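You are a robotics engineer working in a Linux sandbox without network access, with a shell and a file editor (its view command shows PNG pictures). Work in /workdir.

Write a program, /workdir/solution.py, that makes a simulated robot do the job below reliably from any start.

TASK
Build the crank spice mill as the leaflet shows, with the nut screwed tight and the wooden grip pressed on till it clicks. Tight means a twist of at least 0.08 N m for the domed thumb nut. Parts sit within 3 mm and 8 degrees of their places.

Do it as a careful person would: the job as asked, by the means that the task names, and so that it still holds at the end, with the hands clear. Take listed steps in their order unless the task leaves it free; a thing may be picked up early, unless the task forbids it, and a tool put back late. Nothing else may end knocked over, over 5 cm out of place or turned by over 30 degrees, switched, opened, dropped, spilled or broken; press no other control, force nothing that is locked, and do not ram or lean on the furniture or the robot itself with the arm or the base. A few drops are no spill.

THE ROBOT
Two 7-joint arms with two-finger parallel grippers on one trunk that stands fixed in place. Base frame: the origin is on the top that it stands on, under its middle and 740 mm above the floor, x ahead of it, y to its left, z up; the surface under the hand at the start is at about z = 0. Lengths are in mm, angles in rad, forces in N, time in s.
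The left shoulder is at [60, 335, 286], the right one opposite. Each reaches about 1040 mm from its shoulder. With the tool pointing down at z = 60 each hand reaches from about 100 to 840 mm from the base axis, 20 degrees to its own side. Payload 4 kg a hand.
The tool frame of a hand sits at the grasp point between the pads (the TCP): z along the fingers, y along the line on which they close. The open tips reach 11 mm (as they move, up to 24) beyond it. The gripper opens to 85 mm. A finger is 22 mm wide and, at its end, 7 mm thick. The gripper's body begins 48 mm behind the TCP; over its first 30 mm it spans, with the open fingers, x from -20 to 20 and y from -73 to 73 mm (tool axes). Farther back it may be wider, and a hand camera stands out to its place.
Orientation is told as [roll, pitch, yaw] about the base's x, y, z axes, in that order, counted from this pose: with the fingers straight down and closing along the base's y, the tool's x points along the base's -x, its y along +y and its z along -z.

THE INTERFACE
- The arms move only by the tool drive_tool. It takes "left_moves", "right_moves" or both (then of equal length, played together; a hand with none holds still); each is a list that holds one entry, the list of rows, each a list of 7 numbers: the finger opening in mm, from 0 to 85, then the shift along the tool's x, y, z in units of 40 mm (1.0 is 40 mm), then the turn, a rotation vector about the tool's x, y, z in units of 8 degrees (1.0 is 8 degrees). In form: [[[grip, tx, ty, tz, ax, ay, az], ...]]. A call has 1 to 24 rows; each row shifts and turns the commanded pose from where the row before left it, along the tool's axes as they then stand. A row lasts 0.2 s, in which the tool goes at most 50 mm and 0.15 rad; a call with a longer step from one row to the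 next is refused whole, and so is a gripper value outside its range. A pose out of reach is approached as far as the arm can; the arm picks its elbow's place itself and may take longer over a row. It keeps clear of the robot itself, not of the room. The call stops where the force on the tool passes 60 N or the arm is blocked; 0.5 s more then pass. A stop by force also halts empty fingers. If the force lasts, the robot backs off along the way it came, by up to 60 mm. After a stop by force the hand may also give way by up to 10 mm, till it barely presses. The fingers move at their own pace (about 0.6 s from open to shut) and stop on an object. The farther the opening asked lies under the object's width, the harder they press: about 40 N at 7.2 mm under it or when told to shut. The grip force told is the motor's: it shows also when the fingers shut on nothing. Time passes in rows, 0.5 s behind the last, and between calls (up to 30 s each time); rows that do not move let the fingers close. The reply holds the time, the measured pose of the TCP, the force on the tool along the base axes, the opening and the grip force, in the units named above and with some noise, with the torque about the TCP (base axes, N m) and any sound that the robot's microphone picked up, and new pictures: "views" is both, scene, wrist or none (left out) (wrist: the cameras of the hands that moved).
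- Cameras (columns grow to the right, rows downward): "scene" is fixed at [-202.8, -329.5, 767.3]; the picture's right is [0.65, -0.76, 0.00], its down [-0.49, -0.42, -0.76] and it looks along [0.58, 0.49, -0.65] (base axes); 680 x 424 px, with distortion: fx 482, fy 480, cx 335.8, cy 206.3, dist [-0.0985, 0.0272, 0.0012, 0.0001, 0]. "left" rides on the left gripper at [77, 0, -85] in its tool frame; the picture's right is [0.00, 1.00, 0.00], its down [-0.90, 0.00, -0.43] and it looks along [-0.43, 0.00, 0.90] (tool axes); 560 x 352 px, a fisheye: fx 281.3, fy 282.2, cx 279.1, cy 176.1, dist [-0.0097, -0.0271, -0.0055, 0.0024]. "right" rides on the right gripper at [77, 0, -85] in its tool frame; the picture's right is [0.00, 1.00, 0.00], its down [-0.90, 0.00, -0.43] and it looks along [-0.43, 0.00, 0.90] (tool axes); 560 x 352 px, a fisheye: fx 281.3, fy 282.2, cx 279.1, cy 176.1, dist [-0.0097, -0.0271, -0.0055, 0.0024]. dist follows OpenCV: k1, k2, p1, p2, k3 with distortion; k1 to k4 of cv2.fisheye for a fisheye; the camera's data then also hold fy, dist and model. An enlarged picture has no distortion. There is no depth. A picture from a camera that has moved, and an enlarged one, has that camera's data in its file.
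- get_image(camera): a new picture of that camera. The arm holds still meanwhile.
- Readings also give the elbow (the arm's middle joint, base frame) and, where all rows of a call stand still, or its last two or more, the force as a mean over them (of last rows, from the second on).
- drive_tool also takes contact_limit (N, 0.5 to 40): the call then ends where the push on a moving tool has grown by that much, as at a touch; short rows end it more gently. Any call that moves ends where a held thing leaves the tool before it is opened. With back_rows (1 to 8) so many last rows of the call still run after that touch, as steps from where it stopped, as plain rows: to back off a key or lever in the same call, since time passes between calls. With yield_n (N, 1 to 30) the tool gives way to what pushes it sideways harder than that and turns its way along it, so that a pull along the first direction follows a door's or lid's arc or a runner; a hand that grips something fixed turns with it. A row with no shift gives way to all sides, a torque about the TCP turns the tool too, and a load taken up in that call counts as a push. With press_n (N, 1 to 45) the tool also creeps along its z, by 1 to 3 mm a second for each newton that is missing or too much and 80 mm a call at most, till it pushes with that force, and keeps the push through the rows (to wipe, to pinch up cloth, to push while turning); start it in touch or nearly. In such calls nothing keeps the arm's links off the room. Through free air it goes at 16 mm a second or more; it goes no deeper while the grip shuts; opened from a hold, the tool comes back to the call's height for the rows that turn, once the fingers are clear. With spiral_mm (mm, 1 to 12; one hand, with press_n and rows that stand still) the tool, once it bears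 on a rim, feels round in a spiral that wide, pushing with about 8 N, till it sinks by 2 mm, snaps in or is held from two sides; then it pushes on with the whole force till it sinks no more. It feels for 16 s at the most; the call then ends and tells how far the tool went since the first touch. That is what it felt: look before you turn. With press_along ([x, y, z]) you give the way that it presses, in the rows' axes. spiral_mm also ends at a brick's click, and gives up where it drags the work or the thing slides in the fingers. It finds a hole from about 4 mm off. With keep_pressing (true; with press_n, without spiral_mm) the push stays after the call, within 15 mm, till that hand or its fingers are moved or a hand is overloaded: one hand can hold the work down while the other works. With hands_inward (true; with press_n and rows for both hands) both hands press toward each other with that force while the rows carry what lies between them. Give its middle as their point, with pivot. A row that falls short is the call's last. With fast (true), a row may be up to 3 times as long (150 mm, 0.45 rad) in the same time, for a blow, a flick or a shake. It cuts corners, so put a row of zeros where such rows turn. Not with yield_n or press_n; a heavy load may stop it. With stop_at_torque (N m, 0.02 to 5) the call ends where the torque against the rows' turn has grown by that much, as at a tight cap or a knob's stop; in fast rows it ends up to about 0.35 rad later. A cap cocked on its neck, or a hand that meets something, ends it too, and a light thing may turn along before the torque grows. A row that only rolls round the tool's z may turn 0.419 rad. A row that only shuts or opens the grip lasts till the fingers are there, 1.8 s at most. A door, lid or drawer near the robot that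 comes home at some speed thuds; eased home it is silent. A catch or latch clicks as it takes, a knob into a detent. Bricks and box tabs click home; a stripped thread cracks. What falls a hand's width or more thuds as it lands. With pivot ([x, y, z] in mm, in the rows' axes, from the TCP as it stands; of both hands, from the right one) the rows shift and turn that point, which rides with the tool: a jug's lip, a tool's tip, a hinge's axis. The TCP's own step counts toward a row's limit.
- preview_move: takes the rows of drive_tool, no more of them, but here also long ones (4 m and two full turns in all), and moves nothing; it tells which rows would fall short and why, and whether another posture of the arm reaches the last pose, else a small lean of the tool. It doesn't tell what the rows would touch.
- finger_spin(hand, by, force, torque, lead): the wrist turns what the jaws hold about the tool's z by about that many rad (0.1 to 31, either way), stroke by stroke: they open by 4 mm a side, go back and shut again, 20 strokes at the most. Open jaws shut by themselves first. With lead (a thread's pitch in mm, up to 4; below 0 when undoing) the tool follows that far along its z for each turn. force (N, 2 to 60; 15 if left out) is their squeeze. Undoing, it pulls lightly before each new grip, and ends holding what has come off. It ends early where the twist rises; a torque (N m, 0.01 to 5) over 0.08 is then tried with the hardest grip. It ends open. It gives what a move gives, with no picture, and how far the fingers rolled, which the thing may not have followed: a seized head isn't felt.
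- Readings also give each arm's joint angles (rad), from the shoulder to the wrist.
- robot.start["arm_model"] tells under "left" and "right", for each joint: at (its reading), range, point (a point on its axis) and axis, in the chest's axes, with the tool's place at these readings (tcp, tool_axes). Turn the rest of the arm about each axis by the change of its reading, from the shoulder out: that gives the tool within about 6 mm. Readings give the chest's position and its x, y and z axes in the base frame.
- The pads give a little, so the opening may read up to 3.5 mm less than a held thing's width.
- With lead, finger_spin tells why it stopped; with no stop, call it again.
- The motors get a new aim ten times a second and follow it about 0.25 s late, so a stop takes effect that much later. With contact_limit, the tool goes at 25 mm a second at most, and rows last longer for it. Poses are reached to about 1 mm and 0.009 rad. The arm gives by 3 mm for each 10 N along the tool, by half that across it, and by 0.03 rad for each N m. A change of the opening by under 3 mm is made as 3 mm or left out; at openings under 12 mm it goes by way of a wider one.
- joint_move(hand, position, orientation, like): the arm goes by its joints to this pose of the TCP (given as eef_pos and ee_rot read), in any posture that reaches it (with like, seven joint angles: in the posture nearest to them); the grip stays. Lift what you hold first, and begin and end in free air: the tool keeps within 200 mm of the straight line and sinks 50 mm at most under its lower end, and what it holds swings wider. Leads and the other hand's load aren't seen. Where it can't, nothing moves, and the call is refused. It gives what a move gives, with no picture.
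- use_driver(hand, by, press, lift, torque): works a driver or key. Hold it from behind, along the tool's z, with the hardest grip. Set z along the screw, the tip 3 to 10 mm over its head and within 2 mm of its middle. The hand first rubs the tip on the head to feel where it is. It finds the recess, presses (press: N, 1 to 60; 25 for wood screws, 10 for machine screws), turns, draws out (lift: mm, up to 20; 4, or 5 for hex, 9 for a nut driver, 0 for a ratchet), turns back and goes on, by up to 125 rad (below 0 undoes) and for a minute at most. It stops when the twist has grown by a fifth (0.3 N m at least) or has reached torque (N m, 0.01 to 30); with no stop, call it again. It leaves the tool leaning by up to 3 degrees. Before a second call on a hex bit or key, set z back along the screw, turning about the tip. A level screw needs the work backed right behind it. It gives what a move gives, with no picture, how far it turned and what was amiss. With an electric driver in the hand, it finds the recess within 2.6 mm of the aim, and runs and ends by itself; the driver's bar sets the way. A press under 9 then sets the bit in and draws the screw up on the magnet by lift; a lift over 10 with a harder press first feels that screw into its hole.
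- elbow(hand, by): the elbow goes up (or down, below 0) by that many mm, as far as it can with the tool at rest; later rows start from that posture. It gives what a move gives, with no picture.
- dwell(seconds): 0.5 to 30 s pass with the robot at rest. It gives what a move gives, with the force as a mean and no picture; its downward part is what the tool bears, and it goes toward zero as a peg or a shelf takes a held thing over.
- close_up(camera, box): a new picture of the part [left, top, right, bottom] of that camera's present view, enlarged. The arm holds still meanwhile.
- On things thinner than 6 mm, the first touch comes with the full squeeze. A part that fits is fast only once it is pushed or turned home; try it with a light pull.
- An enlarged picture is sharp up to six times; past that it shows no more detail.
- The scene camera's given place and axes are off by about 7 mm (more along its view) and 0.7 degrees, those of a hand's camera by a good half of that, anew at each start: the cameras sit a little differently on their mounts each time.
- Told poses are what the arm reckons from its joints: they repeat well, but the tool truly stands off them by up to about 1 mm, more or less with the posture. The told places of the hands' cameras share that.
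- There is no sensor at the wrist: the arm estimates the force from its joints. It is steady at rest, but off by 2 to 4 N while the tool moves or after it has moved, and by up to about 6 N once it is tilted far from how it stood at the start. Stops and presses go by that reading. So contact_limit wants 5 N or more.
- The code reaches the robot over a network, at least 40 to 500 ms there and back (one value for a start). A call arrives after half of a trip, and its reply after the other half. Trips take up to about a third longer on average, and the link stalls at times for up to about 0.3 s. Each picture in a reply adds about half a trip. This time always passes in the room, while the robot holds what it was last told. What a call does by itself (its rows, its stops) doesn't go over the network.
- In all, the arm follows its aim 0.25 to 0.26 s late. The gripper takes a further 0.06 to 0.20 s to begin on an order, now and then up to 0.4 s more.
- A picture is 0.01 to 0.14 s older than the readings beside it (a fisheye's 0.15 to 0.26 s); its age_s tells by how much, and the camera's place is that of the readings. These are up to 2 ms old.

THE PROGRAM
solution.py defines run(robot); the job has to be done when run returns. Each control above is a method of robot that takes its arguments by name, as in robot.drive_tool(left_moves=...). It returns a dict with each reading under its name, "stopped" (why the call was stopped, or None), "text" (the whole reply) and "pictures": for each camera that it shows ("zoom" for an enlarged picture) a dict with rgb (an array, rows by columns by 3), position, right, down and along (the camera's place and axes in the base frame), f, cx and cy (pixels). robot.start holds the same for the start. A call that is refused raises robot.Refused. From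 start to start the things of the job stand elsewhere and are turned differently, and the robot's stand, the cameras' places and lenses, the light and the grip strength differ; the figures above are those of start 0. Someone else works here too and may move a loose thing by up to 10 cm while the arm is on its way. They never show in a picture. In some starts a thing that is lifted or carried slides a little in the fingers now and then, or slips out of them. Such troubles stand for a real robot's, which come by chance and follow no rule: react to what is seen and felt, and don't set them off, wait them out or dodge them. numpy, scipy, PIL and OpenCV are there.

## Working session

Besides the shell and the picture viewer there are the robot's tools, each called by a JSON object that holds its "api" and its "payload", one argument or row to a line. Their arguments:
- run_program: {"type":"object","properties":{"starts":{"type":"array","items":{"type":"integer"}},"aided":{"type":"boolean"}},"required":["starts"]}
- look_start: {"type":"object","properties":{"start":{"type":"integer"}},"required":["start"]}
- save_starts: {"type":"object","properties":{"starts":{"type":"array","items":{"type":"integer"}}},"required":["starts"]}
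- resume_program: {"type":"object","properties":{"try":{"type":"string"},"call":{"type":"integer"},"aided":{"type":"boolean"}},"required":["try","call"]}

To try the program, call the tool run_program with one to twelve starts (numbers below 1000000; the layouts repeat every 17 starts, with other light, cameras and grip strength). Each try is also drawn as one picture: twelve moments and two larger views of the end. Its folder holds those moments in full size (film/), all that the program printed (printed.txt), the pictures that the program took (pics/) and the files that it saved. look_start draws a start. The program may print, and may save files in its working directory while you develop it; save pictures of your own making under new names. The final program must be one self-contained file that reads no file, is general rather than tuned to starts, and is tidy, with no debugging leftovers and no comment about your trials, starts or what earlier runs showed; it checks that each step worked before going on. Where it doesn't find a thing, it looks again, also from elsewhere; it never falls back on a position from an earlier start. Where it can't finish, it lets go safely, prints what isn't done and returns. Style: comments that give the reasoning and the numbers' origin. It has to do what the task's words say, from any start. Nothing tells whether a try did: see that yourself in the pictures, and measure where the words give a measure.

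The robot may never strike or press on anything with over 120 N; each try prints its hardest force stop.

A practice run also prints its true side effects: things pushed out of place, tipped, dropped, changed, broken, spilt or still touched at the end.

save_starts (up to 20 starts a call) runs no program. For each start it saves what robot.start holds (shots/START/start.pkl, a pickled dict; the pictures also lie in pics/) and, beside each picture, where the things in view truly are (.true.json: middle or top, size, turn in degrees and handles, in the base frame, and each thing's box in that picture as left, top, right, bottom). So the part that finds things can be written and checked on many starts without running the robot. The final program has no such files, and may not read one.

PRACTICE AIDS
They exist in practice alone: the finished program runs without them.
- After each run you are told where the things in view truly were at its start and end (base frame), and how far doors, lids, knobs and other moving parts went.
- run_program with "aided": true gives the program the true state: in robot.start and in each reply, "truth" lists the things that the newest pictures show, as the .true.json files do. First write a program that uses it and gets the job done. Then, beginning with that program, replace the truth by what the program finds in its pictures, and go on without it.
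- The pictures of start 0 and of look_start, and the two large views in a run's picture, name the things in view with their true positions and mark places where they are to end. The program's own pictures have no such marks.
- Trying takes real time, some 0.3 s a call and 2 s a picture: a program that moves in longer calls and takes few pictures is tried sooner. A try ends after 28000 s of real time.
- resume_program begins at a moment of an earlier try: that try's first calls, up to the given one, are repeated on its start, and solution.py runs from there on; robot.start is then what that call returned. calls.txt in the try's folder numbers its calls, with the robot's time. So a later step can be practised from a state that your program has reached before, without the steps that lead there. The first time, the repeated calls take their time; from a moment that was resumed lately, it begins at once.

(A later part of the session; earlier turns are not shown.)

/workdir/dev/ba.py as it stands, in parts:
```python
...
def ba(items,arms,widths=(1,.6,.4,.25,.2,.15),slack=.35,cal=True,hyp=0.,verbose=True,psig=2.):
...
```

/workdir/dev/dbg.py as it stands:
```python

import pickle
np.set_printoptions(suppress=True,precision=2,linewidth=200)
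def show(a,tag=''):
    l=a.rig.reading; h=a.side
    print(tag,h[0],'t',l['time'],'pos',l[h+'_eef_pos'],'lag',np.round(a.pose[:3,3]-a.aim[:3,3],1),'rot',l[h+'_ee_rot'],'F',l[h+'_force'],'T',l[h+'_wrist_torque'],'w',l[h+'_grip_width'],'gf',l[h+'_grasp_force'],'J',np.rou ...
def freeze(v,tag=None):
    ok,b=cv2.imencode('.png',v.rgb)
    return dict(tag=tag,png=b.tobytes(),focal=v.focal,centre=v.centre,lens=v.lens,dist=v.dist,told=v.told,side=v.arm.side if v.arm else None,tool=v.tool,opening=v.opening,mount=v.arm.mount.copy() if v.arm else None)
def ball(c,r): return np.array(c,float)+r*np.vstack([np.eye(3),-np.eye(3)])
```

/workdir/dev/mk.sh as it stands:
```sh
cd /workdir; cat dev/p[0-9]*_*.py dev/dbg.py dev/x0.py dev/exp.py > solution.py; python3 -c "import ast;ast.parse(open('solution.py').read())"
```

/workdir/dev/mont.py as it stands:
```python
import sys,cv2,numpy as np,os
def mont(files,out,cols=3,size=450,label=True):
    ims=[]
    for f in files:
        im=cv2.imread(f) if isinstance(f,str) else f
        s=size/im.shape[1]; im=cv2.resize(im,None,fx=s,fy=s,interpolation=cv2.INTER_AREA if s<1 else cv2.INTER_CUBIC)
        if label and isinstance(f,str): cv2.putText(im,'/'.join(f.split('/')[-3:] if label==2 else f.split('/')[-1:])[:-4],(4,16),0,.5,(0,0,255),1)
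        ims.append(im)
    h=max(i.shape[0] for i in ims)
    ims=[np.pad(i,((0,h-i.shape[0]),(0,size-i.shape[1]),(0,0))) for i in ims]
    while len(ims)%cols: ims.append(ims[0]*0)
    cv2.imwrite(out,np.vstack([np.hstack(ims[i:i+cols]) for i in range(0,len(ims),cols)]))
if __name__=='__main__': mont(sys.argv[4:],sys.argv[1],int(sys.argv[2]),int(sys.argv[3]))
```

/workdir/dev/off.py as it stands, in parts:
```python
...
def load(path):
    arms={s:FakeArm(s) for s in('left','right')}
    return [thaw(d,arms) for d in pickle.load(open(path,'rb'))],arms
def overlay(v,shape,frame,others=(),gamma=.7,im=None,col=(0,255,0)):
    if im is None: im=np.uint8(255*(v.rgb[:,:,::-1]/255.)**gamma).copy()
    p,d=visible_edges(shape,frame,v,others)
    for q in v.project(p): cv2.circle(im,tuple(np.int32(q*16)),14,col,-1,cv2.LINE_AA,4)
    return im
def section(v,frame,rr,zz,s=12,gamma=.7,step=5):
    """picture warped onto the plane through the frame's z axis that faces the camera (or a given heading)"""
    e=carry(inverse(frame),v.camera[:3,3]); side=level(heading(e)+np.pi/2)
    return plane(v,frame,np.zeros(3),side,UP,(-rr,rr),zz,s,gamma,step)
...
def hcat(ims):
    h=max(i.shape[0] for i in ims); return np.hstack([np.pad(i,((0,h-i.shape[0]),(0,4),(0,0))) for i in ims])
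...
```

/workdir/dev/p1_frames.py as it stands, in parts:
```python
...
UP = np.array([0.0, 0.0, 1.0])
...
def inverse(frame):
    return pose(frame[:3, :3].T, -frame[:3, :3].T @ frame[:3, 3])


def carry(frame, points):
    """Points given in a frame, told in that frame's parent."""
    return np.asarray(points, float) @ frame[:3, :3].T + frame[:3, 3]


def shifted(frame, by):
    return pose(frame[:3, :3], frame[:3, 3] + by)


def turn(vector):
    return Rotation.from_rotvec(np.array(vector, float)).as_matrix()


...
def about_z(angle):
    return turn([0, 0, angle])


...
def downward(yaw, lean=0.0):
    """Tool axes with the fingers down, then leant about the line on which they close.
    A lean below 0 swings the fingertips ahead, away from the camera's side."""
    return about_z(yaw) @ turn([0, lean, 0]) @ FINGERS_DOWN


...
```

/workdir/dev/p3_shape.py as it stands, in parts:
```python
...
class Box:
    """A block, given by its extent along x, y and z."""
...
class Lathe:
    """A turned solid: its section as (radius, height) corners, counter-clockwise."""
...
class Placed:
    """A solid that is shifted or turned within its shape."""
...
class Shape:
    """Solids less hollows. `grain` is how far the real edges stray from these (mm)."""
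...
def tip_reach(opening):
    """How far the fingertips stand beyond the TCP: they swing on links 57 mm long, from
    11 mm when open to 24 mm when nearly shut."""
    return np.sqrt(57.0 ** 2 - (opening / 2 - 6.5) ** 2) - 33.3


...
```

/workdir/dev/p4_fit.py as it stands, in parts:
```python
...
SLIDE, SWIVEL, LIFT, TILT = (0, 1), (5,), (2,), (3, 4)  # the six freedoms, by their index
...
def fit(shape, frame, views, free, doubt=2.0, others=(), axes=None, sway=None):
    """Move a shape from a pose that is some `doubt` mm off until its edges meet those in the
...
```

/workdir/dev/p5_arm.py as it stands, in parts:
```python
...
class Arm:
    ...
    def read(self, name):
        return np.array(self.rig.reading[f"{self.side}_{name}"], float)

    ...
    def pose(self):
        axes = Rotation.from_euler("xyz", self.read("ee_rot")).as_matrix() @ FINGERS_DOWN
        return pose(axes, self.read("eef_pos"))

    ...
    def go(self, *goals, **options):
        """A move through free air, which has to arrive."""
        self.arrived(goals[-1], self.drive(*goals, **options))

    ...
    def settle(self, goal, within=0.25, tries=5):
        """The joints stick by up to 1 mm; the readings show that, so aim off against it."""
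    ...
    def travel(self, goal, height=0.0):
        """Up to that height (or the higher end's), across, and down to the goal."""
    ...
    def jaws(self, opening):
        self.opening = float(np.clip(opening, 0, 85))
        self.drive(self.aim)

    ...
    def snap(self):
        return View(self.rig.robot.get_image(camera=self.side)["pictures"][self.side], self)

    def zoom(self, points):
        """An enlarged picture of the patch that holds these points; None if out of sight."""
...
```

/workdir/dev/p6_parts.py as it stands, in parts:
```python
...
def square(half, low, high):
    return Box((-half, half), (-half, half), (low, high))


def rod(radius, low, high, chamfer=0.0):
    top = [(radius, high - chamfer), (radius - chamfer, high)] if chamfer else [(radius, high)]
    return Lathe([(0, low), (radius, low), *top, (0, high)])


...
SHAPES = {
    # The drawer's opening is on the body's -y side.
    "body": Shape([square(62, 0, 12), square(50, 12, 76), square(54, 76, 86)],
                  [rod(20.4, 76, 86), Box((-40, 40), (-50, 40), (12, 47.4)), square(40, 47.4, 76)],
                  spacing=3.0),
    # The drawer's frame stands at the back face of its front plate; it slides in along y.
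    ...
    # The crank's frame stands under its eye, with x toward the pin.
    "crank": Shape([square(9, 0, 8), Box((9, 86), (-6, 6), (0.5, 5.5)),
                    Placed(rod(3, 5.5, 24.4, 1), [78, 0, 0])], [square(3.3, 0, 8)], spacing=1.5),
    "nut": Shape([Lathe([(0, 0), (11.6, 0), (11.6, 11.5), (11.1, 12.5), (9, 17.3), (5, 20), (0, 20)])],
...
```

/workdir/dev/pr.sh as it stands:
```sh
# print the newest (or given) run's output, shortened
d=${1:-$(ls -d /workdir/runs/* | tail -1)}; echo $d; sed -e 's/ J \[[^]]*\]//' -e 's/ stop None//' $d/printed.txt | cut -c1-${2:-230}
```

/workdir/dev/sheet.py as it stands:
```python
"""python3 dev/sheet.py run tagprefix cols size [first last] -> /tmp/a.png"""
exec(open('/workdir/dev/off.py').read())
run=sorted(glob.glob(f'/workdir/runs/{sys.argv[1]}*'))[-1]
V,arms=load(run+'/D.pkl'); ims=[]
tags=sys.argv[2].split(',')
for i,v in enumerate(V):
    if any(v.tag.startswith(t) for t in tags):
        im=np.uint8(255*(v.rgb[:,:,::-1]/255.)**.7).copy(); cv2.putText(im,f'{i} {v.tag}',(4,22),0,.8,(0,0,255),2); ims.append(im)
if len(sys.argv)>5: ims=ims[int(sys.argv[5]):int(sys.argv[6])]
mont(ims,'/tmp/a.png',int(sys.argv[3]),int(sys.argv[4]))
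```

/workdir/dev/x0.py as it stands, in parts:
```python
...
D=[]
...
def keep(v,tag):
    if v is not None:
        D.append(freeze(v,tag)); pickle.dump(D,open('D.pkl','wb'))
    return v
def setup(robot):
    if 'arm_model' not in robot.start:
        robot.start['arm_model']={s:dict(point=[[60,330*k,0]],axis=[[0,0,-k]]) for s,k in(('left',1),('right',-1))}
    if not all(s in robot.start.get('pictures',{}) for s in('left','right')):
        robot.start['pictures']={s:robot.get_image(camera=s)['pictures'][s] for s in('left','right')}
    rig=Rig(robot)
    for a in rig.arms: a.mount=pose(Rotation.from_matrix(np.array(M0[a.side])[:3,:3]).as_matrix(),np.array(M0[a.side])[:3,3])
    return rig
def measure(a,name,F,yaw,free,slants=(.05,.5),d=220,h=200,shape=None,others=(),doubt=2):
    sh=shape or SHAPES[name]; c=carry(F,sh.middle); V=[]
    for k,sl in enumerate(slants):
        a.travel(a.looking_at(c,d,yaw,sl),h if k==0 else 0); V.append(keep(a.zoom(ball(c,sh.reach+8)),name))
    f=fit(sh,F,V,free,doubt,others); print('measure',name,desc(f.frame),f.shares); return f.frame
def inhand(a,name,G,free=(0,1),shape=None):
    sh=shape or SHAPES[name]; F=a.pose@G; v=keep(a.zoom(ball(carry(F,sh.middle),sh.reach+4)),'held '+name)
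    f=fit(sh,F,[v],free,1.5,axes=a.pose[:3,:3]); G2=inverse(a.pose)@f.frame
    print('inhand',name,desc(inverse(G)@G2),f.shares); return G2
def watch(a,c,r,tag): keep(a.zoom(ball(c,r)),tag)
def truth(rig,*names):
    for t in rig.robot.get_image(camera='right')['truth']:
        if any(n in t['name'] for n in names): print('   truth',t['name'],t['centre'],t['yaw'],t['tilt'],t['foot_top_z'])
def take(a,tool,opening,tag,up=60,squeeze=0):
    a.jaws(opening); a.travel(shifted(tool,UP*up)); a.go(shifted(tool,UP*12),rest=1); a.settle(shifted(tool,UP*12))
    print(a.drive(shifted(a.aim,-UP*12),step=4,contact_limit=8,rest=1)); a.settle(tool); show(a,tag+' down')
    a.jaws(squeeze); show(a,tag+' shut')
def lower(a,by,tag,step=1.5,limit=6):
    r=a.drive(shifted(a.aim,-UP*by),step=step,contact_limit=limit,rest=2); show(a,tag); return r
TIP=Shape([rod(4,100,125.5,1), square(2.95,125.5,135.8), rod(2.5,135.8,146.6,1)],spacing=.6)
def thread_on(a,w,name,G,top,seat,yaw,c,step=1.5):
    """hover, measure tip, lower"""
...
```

View /tmp/a.png

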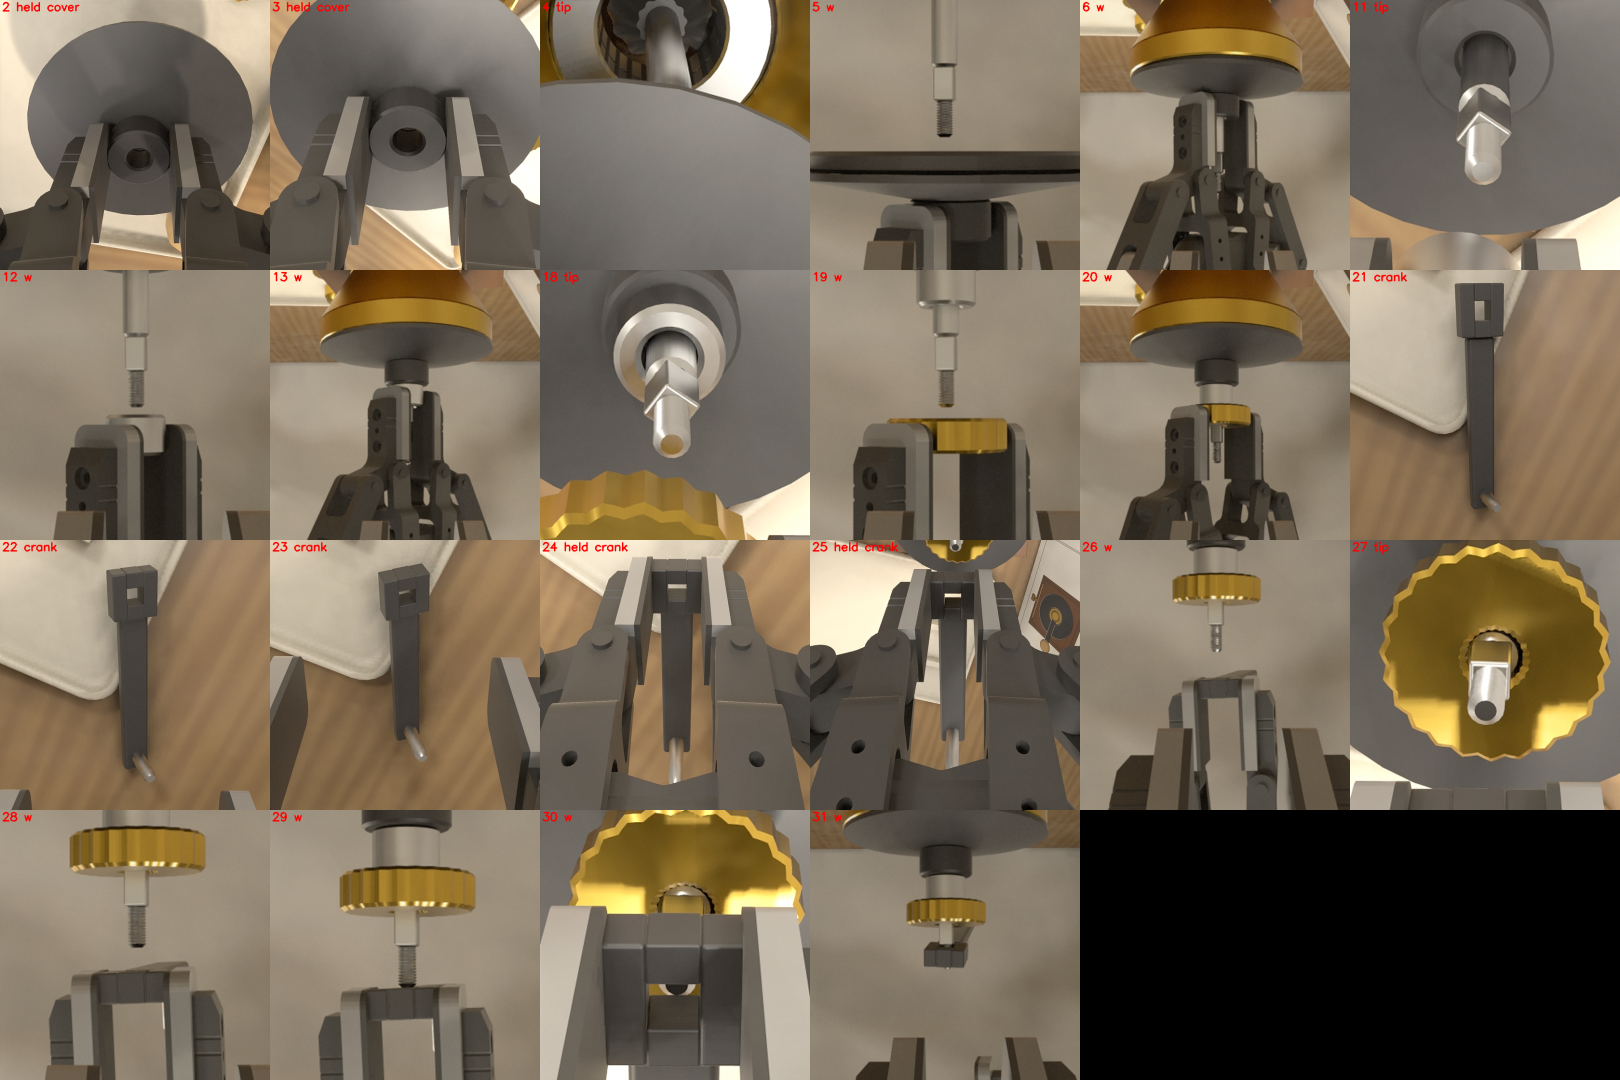

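```bash
cd /workdir; cat >> dev/off.py <<'E'
def desc(F): return f"{F[:3,3]} {np.degrees(Rotation.from_matrix(F[:3,:3]).as_euler('xyz'))}"
def load2(run):
    V,arms=load(sorted(glob.glob(f'/workdir/runs/{run}*'))[-1]+'/D.pkl')
    for v in V:
        if v.arm: v.arm.mount=v.used_mount
    return V,arms
E
cat > /tmp/t.py <<'E'
exec(open('/workdir/dev/off.py').read())
V,arms=load2('012'); V0,_=load2('010')
for v,n,tip,w in ((V0[21],'ring burr',20.5,52),(V[2],'cover',15.5,24),(V[9],'collar',2.5,18),(V[16],'setting ring',2,35)):
    G=inverse(pose(downward(0),[0,0,tip+tip_reach(w)]))
    for free in((0,1),(0,1,2),(0,1,2,3,4)):
        f=fit(SHAPES[n],v.tool@G,[v],free,1.5,axes=v.tool[:3,:3]); print(n,free,desc(inverse(v.tool@G)@f.frame),f.shares)
ims=[]
for i in (28,29):
    v=V[i]; ims.append(section(v,pose(None,[433.8,171,0]),22,(165,218),s=12))
v=V[26]; ims.append(section(v,pose(None,[433.8,171,0]),30,(165,225),s=10))
cv2.imwrite('/tmp/a.png',hcat(ims))
E
python3 /tmp/t.py
```

```text
ring burr (0, 1) [-0.19 -0.01 -0.  ] [0. 0. 0.] [0.61]
ring burr (0, 1, 2) [ 0.18  0.04 -0.5 ] [0. 0. 0.] [0.7]
ring burr (0, 1, 2, 3, 4) [ 0.68  0.16 -0.8 ] [ 0.26 -0.54  0.  ] [0.75]
cover (0, 1) [ 0.05 -0.    0.  ] [0. 0. 0.] [0.64]
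cover (0, 1, 2) [ 0.17 -0.01 -0.43] [0. 0. 0.] [0.74]
cover (0, 1, 2, 3, 4) [ 0.11 -0.   -0.39] [ 0.02  0.21 -0.  ] [0.76]
collar (0, 1) [-0.12  0.07  0.  ] [0. 0. 0.] [0.79]
collar (0, 1, 2) [ 0.11  0.06 -0.31] [0. 0. 0.] [0.8]
collar (0, 1, 2, 3, 4) [ 0.18  0.14 -0.33] [ 0.41 -0.29  0.02] [0.8]
setting ring (0, 1) [0.33 0.   0.  ] [0. 0. 0.] [0.76]
setting ring (0, 1, 2) [ 0.25 -0.    0.11] [0. 0. 0.] [0.76]
setting ring (0, 1, 2, 3, 4) [ 0.12 -0.06  0.24] [-0.47  0.35 -0.  ] [0.76]
```

View /tmp/a.png

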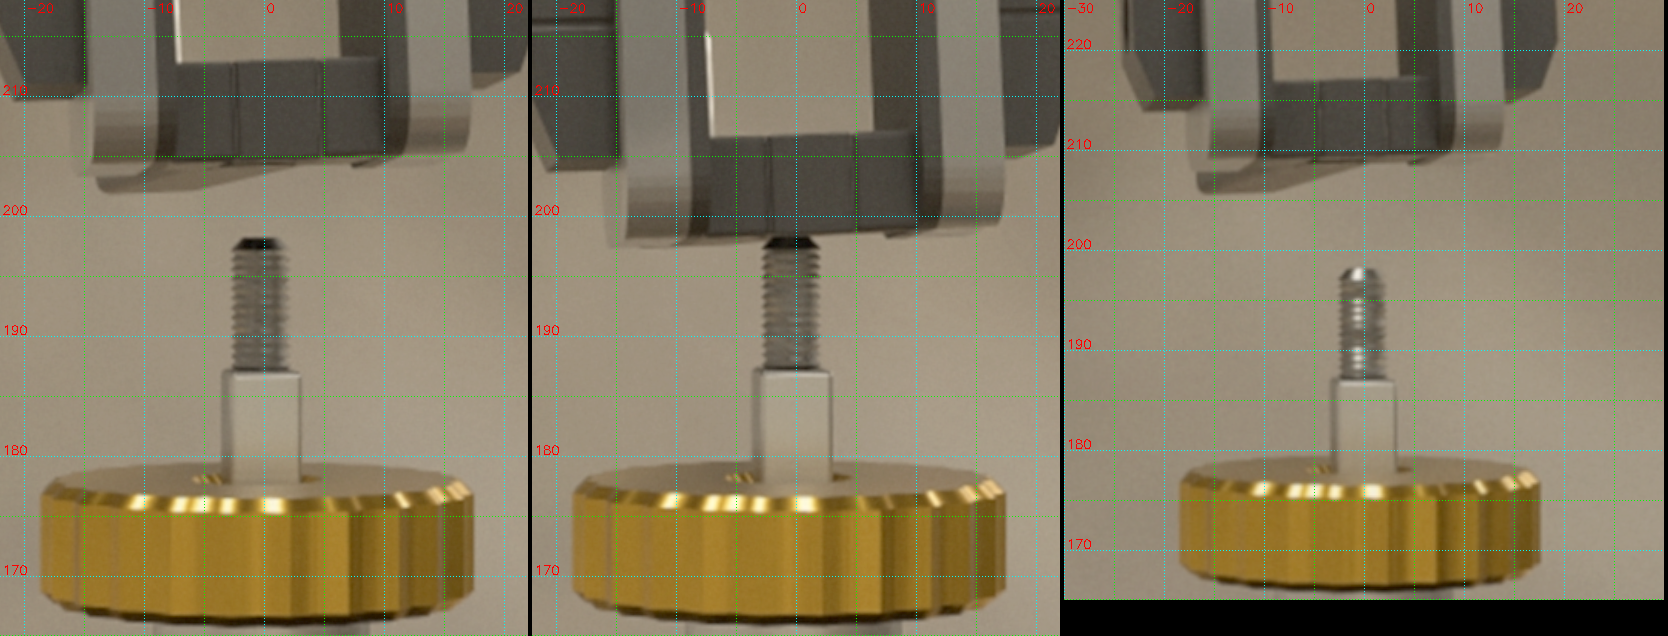

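```bash
cd /workdir; awk '$2>499 && $2<509' runs/012_start0/calls.txt; cat > dev/exp.py <<'E'
def run(robot):
    rig=setup(robot); L,R=rig.left,rig.right; R.opening=0
    c=np.array([433.4,170.7,0]); top=c+UP*197.5
    G=inverse(pose(downward(0),[0,0,24.5]))
    keep(R.zoom(ball(carry(R.pose@G,[35,0,8]),58)),'own'); keep(R.zoom(ball(carry(R.pose@G,[0,0,4]),16)),'own')
    for yaw,lean in ((np.pi,0),(np.pi+.7,0),(2.2,0),(2.2,.6),(1.0,0)):
        R.travel(pose(downward(yaw,lean),[470,200,255]),255); P=R.pose@G
        watch(L,carry(P,[38,0,8]),58,'side'); D[-1]['other']=R.pose
        watch(L,carry(P,[0,0,4]),20,'side'); D[-1]['other']=R.pose
    R.travel(pose(about_z(np.pi/2+.3),[250,-20,12])@inverse(G),255); lower(R,10,'set',step=1); R.jaws(28); R.go(shifted(R.aim,UP*50)); truth(rig,'crank arm')
    keep(R.snap(),'wide')
E
sh dev/mk.sh
```

```text
361 500.2 s drive_tool
362 501.9 s drive_tool
363 502.1 s close_up
364 502.4 s get_image
365 504.4 s drive_tool
366 507.2 s joint_move
367 507.4 s close_up
368 507.8 s close_up
369 508.1 s close_up
```

```bash
cd /workdir; sed -i 's/\[250,-20,12\]/[290,-50,12]/' dev/exp.py; sh dev/mk.sh
```

```text
(no output)
```

{"api": "resume_program", "payload": {
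  "try": "012_start0",
  "call": 362,
  "aided": true
}}

```text
start 0: the program crashed; ended at 524 s after 15 calls; force stops 0; side effects: sm crank is still touched; picture: runs/013_start0/film.png
truly, at the start (base frame, mm): mill body middle [433.0, 171.0, 43.0], turned -81.0 degrees; grounds drawer middle [266.0, 397.0, 24.0], turned -94.0 degrees; ring burr middle [274.0, 537.0, 19.0], turned 164.0 degrees; burr spindle middle [445.0, 384.0, 78.0], turned -94.0 degrees; brass hopper middle [383.0, 489.0, 29.0], turned -94.0 degrees; hopper cover middle [260.0, 6.0, 17.0], turned -94.0 degrees; spacer collar middle [367.0, 25.0, 10.0], turned -94.0 degrees; setting ring middle [363.0, -30.0, 9.0], turned -94.0 degrees; crank arm middle [490.0, -120.0, 22.0], turned -68.0 degrees; domed thumb nut middle [360.0, -88.0, 14.0], turned -94.0 degrees; crank grip middle [226.0, -95.0, 21.0], turned -46.0 degrees; crank tray middle [338.0, -29.0, 7.0], turned -94.0 degrees; burr tray middle [349.0, 441.0, 8.0], turned -94.0 degrees; leaflet middle [624.0, 164.0, 133.0], turned -90.0 degrees
truly, at the end (base frame, mm): mill body middle [433.0, 171.0, 43.0], turned -81.0 degrees; grounds drawer middle [414.0, 167.0, 32.0], turned -81.0 degrees; burr spindle middle [434.0, 171.0, 125.0], turned -81.0 degrees; brass hopper middle [434.0, 171.0, 111.0], turned 60.0 degrees; hopper cover middle [434.0, 172.0, 143.0], turned -58.0 degrees; spacer collar middle [434.0, 172.0, 162.0], turned -59.0 degrees; setting ring middle [434.0, 172.0, 173.0], turned -59.0 degrees; crank arm middle [447.0, 232.0, 244.0], turned 126.0 degrees; domed thumb nut middle [360.0, -88.0, 14.0], turned -94.0 degrees; crank grip middle [226.0, -95.0, 21.0], turned -46.0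 degrees; leaflet middle [624.0, 164.0, 133.0], turned -90.0 degrees; burr tray middle [349.0, 441.0, 8.0], turned -94.0 degrees; crank tray middle [338.0, -29.0, 7.0], turned -94.0 degrees
Traceback (most recent call last):
  File "solution.py", line 500, in call
    self.reading = getattr(self.robot, control)(**arguments)
                   ~~~~~~~~~~~~~~~~~~~~~~~~~~~~^^^^^^^^^^^^^
Refused: it found no way there; nothing moved

The above exception was the direct cause of the following exception:

Traceback (most recent call last):
  File "solution.py", line 795, in run
    R.travel(pose(downward(yaw,lean),[470,200,255]),255); P=R.pose@G
    ~~~~~~~~^^^^^^^^^^^^^^^^^^^^^^^^^^^^^^^^^^^^^^^^^^^^
  File "solution.py", line 634, in travel
    self.swing(above)
    ~~~~~~~~~~^^^^^^^
  File "solution.py", line 618, in swing
    stopped = self.rig.call("joint_move", hand=self.side, position=goal[:3, 3].tolist(),
              ~~~~~~~~~~~~~^^^^^^^^^^^^^^^^^^^^^^^^^^^^^^^^^^^^^^^^^^^^^^^^^^^^^^^^^^^^^
  File "solution.py", line 502, in call
    raise Trouble(f"{control} was refused: {refusal}") from refusal
<run_path>.Trouble: joint_move was refused: it found no way there; nothing moved
```

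```bash
cd /workdir; python3 dev/sheet.py 013 own,side,wide 5 330
```

```text
(no output)
```

View /tmp/a.png

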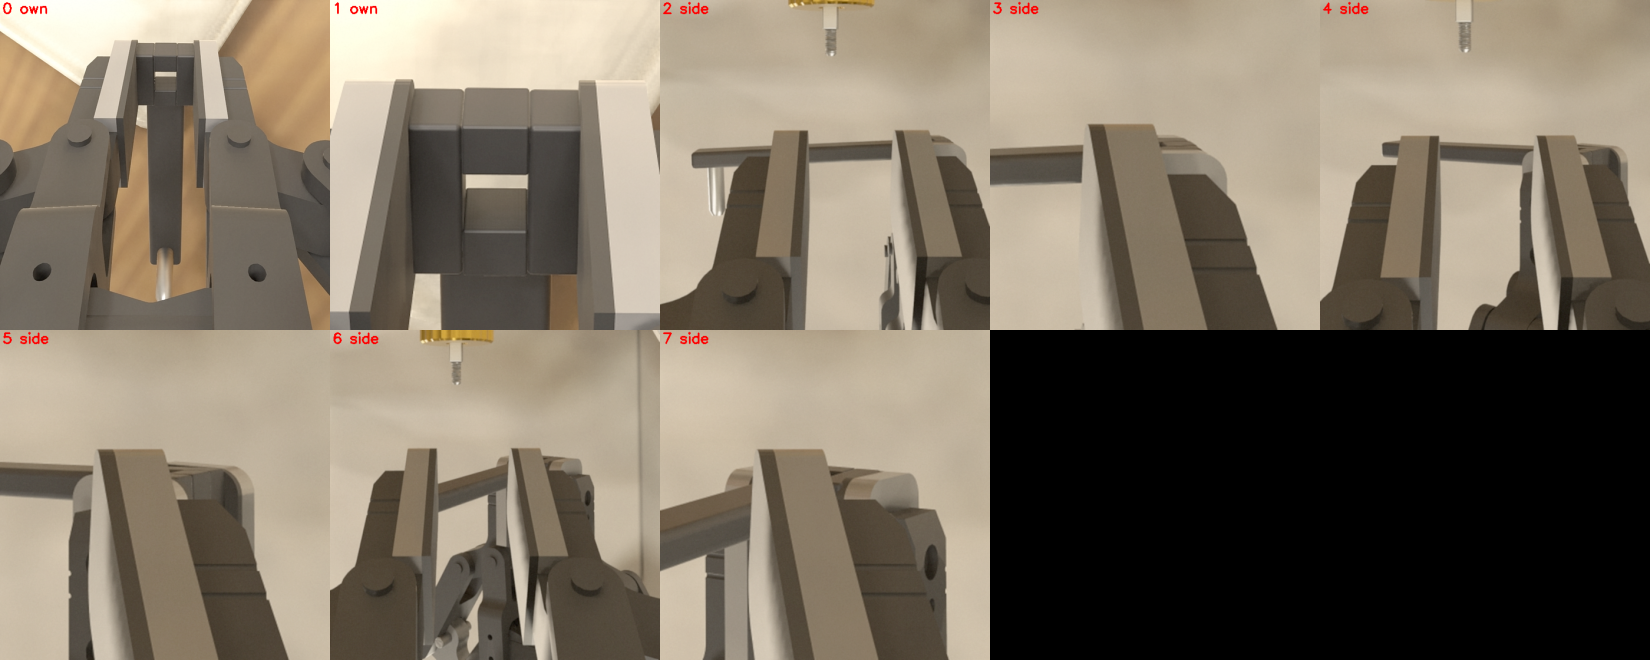

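```bash
cd /workdir; cat > /tmp/t.py <<'E'
exec(open('/workdir/dev/off.py').read()); exec(open('/workdir/dev/ba.py').read())
raw=pickle.load(open('runs/013_start0/D.pkl','rb')); V,arms=load2('013')
T=V[0].tool
for d,v in zip(raw,V):
    if 'other' in d: v.tool=T@inverse(d['other'])@v.tool
def crank(a,a2,h,s,w,lb,hb,L,xp,rp,hp,r2,ch): return [Box((-a2,a2),(-a,a),(0,h)),Box((a2,L),(-w,w),(lb,hb)),Placed(Lathe([(0,hb),(rp,hb),(rp,hp-ch),(r2,hp),(0,hp)]),[xp,0,0])],[Box((-s,s),(-s,s),(0,h))]
p=dict(a=9.,a2=9.,h=8.,s=3.3,w=6.,lb=0.2,hb=5.2,L=86.,xp=78.,rp=3.,hp=24.,r2=2.,ch=2.)
G=inverse(pose(downward(0),[0,0,24.5]))@pose(turn([0,-.05,0]),[1.5,0,0])
sh=Shape(*crank(**p),spacing=1); f=fit(sh,T@G,[V[i] for i in(0,1,2,4,6)],range(6),2); print(desc(inverse(pose(downward(0),[0,0,24.5]))),desc(pose(downward(0),[0,0,24.5])@inverse(T)@f.frame),f.shares)
it=dict(name='crank',make=crank,params=p,frame=f.frame,free=range(6),views=[V[i] for i in(0,1,2,3,4,6)],sp=.97,fixed=('h','a'))
V5,arms5=load('runs/005_start0/D.pkl')
ba([it],arms,widths=(1,.6,.4,.3,.2,.15,.15),cal=False,slack=.8)
print(desc(pose(downward(0),[0,0,24.5])@inverse(T)@it['frame']))
mont([overlay(v,it['shape'],it['frame']) for v in it['views']],'/tmp/a.png',3,560)
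E
python3 /tmp/t.py
```

```text
[ 0.   0.  24.5] [180.   0. 180.] [ 1.46 -0.05  0.23] [ 0.95 -2.35 -0.15] [0.67 0.7  0.63 0.55 0.72]Traceback (most recent call last):
  File "/tmp/t.py", line 12, in <module>
    ba([it],arms,widths=(1,.6,.4,.3,.2,.15,.15),cal=False,slack=.8)
    ~~^^^^^^^^^^^^^^^^^^^^^^^^^^^^^^^^^^^^^^^^^^^^^^^^^^^^^^^^^^^^^
  File "<string>", line 26, in ba
TypeError: 'list' object is not callable
```

View /tmp/a.png

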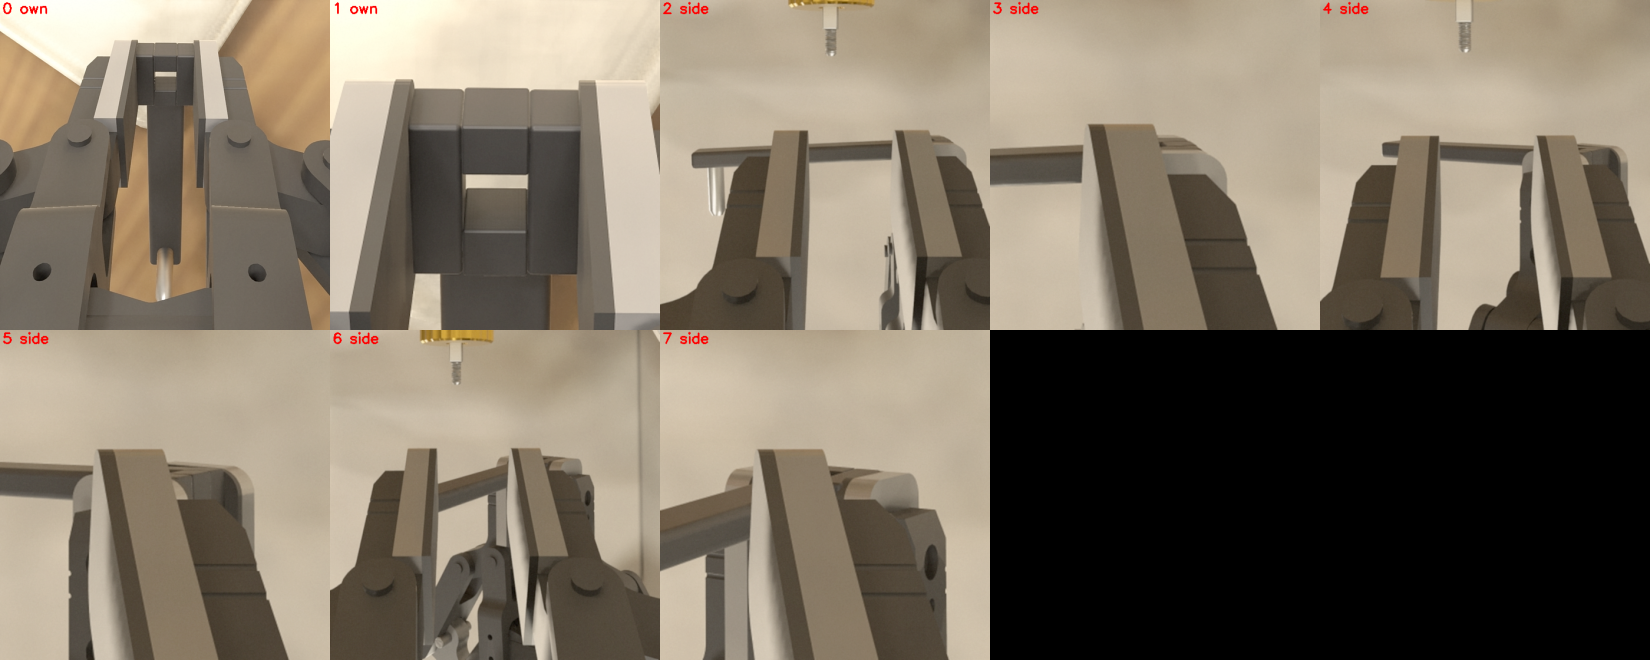

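```bash
cd /workdir; sed -i 's/^raw=/RAW=/; s/zip(raw,V)/zip(RAW,V)/' /tmp/t.py; cat >> /tmp/t.py <<'E'
M,G5=pickle.load(open('/tmp/G.pkl','rb'))
for s in arms5: arms5[s].mount=M[s]
it2=dict(name='crank',make=crank,params=dict(it['params']),frame=pickle.load(open('/tmp/crankF.pkl','rb'))@pose(None,[0,0,-.8]),free=range(6),views=[v for v in V5 if v.tag=='crank arm'],sp=.97,fixed=('h','a'))
ba([it2],arms5,widths=(.6,.4,.3,.2,.15,.15),cal=False)
for k,free in ((0,(0,2,4)),(0,range(6)),(1,(0,2,4))):
    f=fit(it['shape'],T@inverse(pose(downward(0),[0,0,24.5])),[V[k]],free,1.5,axes=T[:3,:3]); print(desc(pose(downward(0),[0,0,24.5])@inverse(T)@f.frame),f.shares)
E
python3 /tmp/t.py
```

```text
[ 0.   0.  24.5] [180.   0. 180.] [ 1.46 -0.05  0.23] [ 0.95 -2.35 -0.15] [0.67 0.7  0.63 0.55 0.72]
left [-4.03 -1.92 -0.44] [-0.2  -7.37  3.83] sd [0. 0. 0. 0. 0. 0.] slack rms [0.21 0.15 0.3 ]
right [ 3.81  2.12 -0.48] [ 4.83  2.78 -4.13] sd [0. 0. 0. 0. 0. 0.] slack rms [0.4  0.03 0.87]
crank [473.48 -85.6   46.31] [-15.77   8.57 -67.62] share 0.69 a=9.00 a2=8.67 h=8.00 s=3.49 w=5.84 lb=0.05 hb=5.75 L=84.92 xp=78.31 rp=3.06 hp=23.86 r2=1.48 ch=1.59
[1.   0.63 0.67] [ 0.79 -2.33 -0.29]
left [-4.03 -1.92 -0.44] [-0.2  -7.37  3.84] sd [0. 0. 0. 0. 0. 0.] slack rms None
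right [ 3.81  2.12 -0.48] [ 4.83  2.78 -4.13] sd [0. 0. 0. 0. 0. 0.] slack rms [0.19 0.24 0.16]
crank [471.43 -85.05  18.29] [-20.16  10.76 -67.89] share 0.62 a=9.00 a2=8.89 h=8.00 s=3.37 w=5.77 lb=0.95 hb=5.59 L=85.89 xp=77.96 rp=2.99 hp=24.53 r2=1.95 ch=2.13
[-0.02 -0.    2.5 ] [ 0.   -2.99 -0.  ] [0.56]
[ 0.79 -0.07  1.26] [ 0.79 -2.39 -0.17] [0.76]
[ 3.74  0.   -2.79] [ 0.   -3.05 -0.  ] [0.63]
```

```bash
cd /workdir; python3 - <<'E'
s=open('dev/p6_parts.py').read()
s=s.replace('''Shape([square(9, 0, 8), Box((9, 86), (-6, 6), (0.5, 5.5)),
                    Placed(rod(3, 5.5, 24.4, 1), [78, 0, 0])], [square(3.3, 0, 8)], spacing=1.5)''','''Shape([square(8.9, 0, 8), Box((8.9, 85.8), (-5.8, 5.8), (0.3, 5.7)),
                    Placed(Lathe([(0, 5.7), (3, 5.7), (3, 22), (1.9, 24), (0, 24)]), [78, 0, 0])],
                   [square(3.4, 0, 8)], spacing=1.5, grain=0.2)''')
open('dev/p6_parts.py','w').write(s)
E
cat > dev/exp.py <<'E'
def run(robot):
    rig=setup(robot); L,R=rig.left,rig.right; R.opening=0; L.jaws(85)
    c=np.array([433.4,170.7,0]); top=c+UP*197.8
    G=inverse(pose(downward(0),[0,0,24.5]))@pose(turn([0,-.04,0]),[1.2,0,.4])
    F=pose(about_z(-.3),[250,20,4])
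    R.travel(shifted(F,UP*8)@inverse(G),120); lower(R,9,'set',step=1); R.jaws(28); R.go(shifted(R.aim,UP*50)); truth(rig,'crank arm'); R.jaws(50)
    F=measure(R,'crank',F,np.pi-.3,range(6),slants=(.2,.5),d=200,h=0)
    take(R,F@pose(downward(np.pi),[0,0,1+tip_reach(18)]),28,'crank'); G=inverse(R.pose)@F
    R.go(shifted(R.aim,UP*30),step=10,rest=1); inhand(R,'crank',G,range(6)); G=inhand(R,'crank',G,(0,1,5)); truth(rig,'crank arm')
    P=pose(about_z(np.radians(-80)),top+UP*4); goal=P@inverse(G)
    R.travel(goal@pose(None,[-30,20,-6])); inhand(R,'crank',G,range(6))
    v=keep(R.zoom(ball(top-UP*12,18)),'tip'); f=fit(TIP,pose(P[:3,:3],top-UP*146.6),[v],SLIDE+SWIVEL,1.5,others=[(SHAPES['crank'],R.pose@G)]); print('tip',desc(f.frame),f.shares)
    goal=shifted(f.frame,UP*150.6)@inverse(G); R.go(goal,rest=1); R.settle(goal); watch(L,top,25,'w')
    if not lower(R,12,'on thread',step=1.5):
        R.settle(shifted(goal,-UP*12)); watch(L,top-UP*10,25,'w'); keep(R.zoom(ball(top-UP*5,18)),'w'); lower(R,13,'on square',step=.7)
    print('foot',(R.pose@G)[:3,3]); watch(L,top-UP*10,25,'w'); keep(R.zoom(ball(top-UP*10,18)),'w')
    R.jaws(28); R.go(shifted(R.aim,UP*40)); truth(rig,'crank arm','spindle','body'); watch(L,top-UP*10,60,'w'); R.jaws(38)
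    F=measure(R,'nut',pose(None,[360,-88,4]),3.3,SLIDE+LIFT,d=200,h=240,doubt=3)
    take(R,F@pose(downward(3.3),[0,0,2+tip_reach(24)]),38,'nut'); G=inverse(R.pose)@F
    R.go(shifted(R.aim,UP*30),rest=1); inhand(R,'nut',G,range(5)); G=inhand(R,'nut',G)
    R.travel(pose(downward(3.6,0),[400,110,255])); watch(L,(R.pose@G)[:3,3],20,'under')
    thread_on(R,L,'nut',G,top,186,4.2,c)
    show(R,'end')
E
sh dev/mk.sh
```

```text
(no output)
```

{"api": "resume_program", "payload": {
  "try": "012_start0",
  "call": 362,
  "aided": true
}}

```text
start 0: the program ran to its end; ended at 623 s after 92 calls; force stops 0; side effects: sm nut is still touched; picture: runs/014_start0/film.png
truly, at the start (base frame, mm): mill body middle [433.0, 171.0, 43.0], turned -81.0 degrees; grounds drawer middle [266.0, 397.0, 24.0], turned -94.0 degrees; ring burr middle [274.0, 537.0, 19.0], turned 164.0 degrees; burr spindle middle [445.0, 384.0, 78.0], turned -94.0 degrees; brass hopper middle [383.0, 489.0, 29.0], turned -94.0 degrees; hopper cover middle [260.0, 6.0, 17.0], turned -94.0 degrees; spacer collar middle [367.0, 25.0, 10.0], turned -94.0 degrees; setting ring middle [363.0, -30.0, 9.0], turned -94.0 degrees; crank arm middle [490.0, -120.0, 22.0], turned -68.0 degrees; domed thumb nut middle [360.0, -88.0, 14.0], turned -94.0 degrees; crank grip middle [226.0, -95.0, 21.0], turned -46.0 degrees; crank tray middle [338.0, -29.0, 7.0], turned -94.0 degrees; burr tray middle [349.0, 441.0, 8.0], turned -94.0 degrees; leaflet middle [624.0, 164.0, 133.0], turned -90.0 degrees
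truly, at the end (base frame, mm): mill body middle [433.0, 171.0, 43.0], turned -81.0 degrees; grounds drawer middle [414.0, 167.0, 32.0], turned -81.0 degrees; burr spindle middle [434.0, 171.0, 125.0], turned -81.0 degrees; brass hopper middle [434.0, 171.0, 111.0], turned 60.0 degrees; hopper cover middle [434.0, 171.0, 143.0], turned -58.0 degrees; spacer collar middle [434.0, 171.0, 162.0], turned -58.0 degrees; setting ring middle [435.0, 171.0, 173.0], turned -59.0 degrees; crank arm middle [442.0, 133.0, 187.0], turned -81.0 degrees; domed thumb nut middle [435.0, 172.0, 202.0], turned -8.0 degrees; crank grip middle [226.0, -94.0, 21.0], turned -46.0 degrees; leaflet middle [624.0, 164.0, 133.0], turned -90.0 degrees; burr tray middle [349.0, 441.0, 8.0], turned -94.0 degrees; crank tray middle [338.0, -28.0, 7.0], turned -94.0 degrees
[-0.25 -0.01 -1.99] [-0.5   0.81  0.01] [0.71]
tip [434.49 172.04  51.2 ] [  0.     0.   -80.88] [0.63]
on thread r t 560.8 pos [434.2, 171.3, 215.1] lag [-0.1 -0.1  0.5] rot [-0.002, 0.0, 1.733] F [1.1, -0.9, 0.6] T [0.09, 0.1, 0.05] w 18.1 gf 40.1 J [ 0.94  0.84  0.03  0.86 -0.02  1.44 -2.32] stop None
on square r t 571.0 pos [435.1, 171.1, 205.5] lag [0. 0. 0.] rot [0.0, -0.002, 1.733] F [0.5, -3.5, 2.3] T [0.44, 0.08, 0.07] w 18.1 gf 39.8 J [ 0.94  0.84  0.04  0.88 -0.03  1.41 -2.32] stop stopped in row 17 (right hand): the force on the tool changed by as much as was asked; the commanded pose now lies on the row's line, as far along as the tool got
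foot [434.88 171.97 180.85]
   truth mill body [433.0, 171.0, 43.0] -81.0 0 [0.0, 86.0]
   truth burr spindle [434.0, 171.0, 125.0] -80.0 1 [51.0, 198.0]
   truth crank arm [441.0, 132.0, 187.0] -81.0 8 [168.0, 205.0]
measure nut [358.87 -87.85   4.04] [0. 0. 0.] [0.62 0.64]
None
nut down r t 602.4 pos [358.8, -87.9, 29.2] lag [-0.3 -0.1 -0.3] rot [0.0, 0.005, -2.983] F [1.6, 0.0, -1.1] T [-0.11, 0.19, -0.01] w 38.1 gf 0.1 J [ 0.68  0.64 -0.    2.07  0.01  0.43 -0.53] stop None
nut shut r t 603.7 pos [358.8, -88.0, 29.4] lag [-0.3 -0.2 -0.1] rot [0.002, 0.0, -2.983] F [-0.3, -1.4, 0.0] T [0.03, -0.05, 0.01] w 23.3 gf 39.7 J [ 0.68  0.64 -0.    2.06  0.01  0.44 -0.53] stop None
inhand nut [-0.32 -0.32 -1.69] [-0.22 -5.16  0.05] [0.73]
inhand nut [ 0.27 -0.06  0.  ] [-0.  0.  0.] [0.71]
inhand nut [ 0.03 -0.01  0.  ] [ 0.  0. -0.] [0.71]
tip [434.68 170.35  51.2 ] [  0.     0.   -81.12] [0.55]
nut mid r t 620.3 pos [434.7, 170.1, 217.5] lag [-0.   0.1  2.1] rot [0.0, -0.002, -1.471] F [-0.1, -0.1, 4.1] T [-0.07, 0.19, -0.03] w 23.3 gf 39.6 J [ 0.91  0.84 -0.05  0.86  0.04  1.45  0.73] stop None
nut in r t 622.2 pos [434.9, 170.8, 217.7] lag [0. 0. 0.] rot [0.0, 0.003, -1.471] F [0.3, 0.4, 1.8] T [-0.02, 0.06, -0.01] w 23.3 gf 39.6 J [ 0.91  0.84 -0.05  0.86  0.04  1.44  0.73] stop stopped in row 6 (right hand): the force on the tool changed by as much as was asked; the commanded pose now lies on the row's line, as far along as the tool got
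foot [434.79 171.24 192.34]
end r t 622.2 pos [434.9, 170.8, 217.7] lag [0. 0. 0.] rot [0.0, 0.003, -1.471] F [0.3, 0.4, 1.8] T [-0.02, 0.06, -0.01] w 23.3 gf 39.6 J [ 0.91  0.84 -0.05  0.86  0.04  1.44  0.73] stop stopped in row 6 (right hand): the force on the tool changed by as much as was asked; the commanded pose now lies on the row's line, as far along as the tool got
```

```bash
cd /workdir; sh dev/pr.sh | head -22| cut -c1-150; python3 dev/sheet.py 014 w,held,tip,under 5 330
```

```text
/workdir/runs/014_start0
set r t 512.3 pos [249.7, 20.2, 28.5] lag [-0.1  0.1  1.4] rot [-0.003, 0.04, -0.3] F [1.8, -2.6, 4.4] T [0.3, 0.19, 0.14] w 18.1 gf 39.5
   truth crank arm [287.0, 9.0, 16.0] -17.0 0 [4.0, 28.0]
measure crank [251.14  20.06   6.56] [ -0.03  -1.49 -17.52] [0.73 0.75]
None
crank down r t 541.0 pos [250.6, 20.2, 31.2] lag [0.1 0.1 0.2] rot [0.002, 0.025, 2.833] F [0.8, -3.2, 2.1] T [0.41, 0.0, -0.1] w 28.1 gf 0.0
crank shut r t 542.1 pos [250.6, 20.3, 31.2] lag [0.1 0.2 0.2] rot [0.0, 0.025, 2.833] F [0.6, -3.2, 2.3] T [0.41, -0.06, -0.09] w 18.1 gf 39.7
inhand crank [-1.01 -0.01 -1.78] [-0.58  0.73 -0.19] [0.76]
inhand crank [-0.82 -0.01  0.  ] [-0.   0.  -0.2] [0.69]
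   truth crank arm [287.0, 8.0, 46.0] -18.0 0 [34.0, 58.0]
inhand crank [-0.25 -0.01 -1.99] [-0.5   0.81  0.01] [0.71]
tip [434.49 172.04  51.2 ] [  0.     0.   -80.88] [0.63]
on thread r t 560.8 pos [434.2, 171.3, 215.1] lag [-0.1 -0.1  0.5] rot [-0.002, 0.0, 1.733] F [1.1, -0.9, 0.6] T [0.09, 0.1, 0.05] w 18.1 gf 40.1
on square r t 571.0 pos [435.1, 171.1, 205.5] lag [0. 0. 0.] rot [0.0, -0.002, 1.733] F [0.5, -3.5, 2.3] T [0.44, 0.08, 0.07] w 18.1 gf 39.8 stop stop
foot [434.88 171.97 180.85]
   truth mill body [433.0, 171.0, 43.0] -81.0 0 [0.0, 86.0]
   truth burr spindle [434.0, 171.0, 125.0] -80.0 1 [51.0, 198.0]
   truth crank arm [441.0, 132.0, 187.0] -81.0 8 [168.0, 205.0]
measure nut [358.87 -87.85   4.04] [0. 0. 0.] [0.62 0.64]
None
nut down r t 602.4 pos [358.8, -87.9, 29.2] lag [-0.3 -0.1 -0.3] rot [0.0, 0.005, -2.983] F [1.6, 0.0, -1.1] T [-0.11, 0.19, -0.01] w 38.1 gf 0.1
nut shut r t 603.7 pos [358.8, -88.0, 29.4] lag [-0.3 -0.2 -0.1] rot [0.002, 0.0, -2.983] F [-0.3, -1.4, 0.0] T [0.03, -0.05, 0.01] w 23.3 gf 39.7
```

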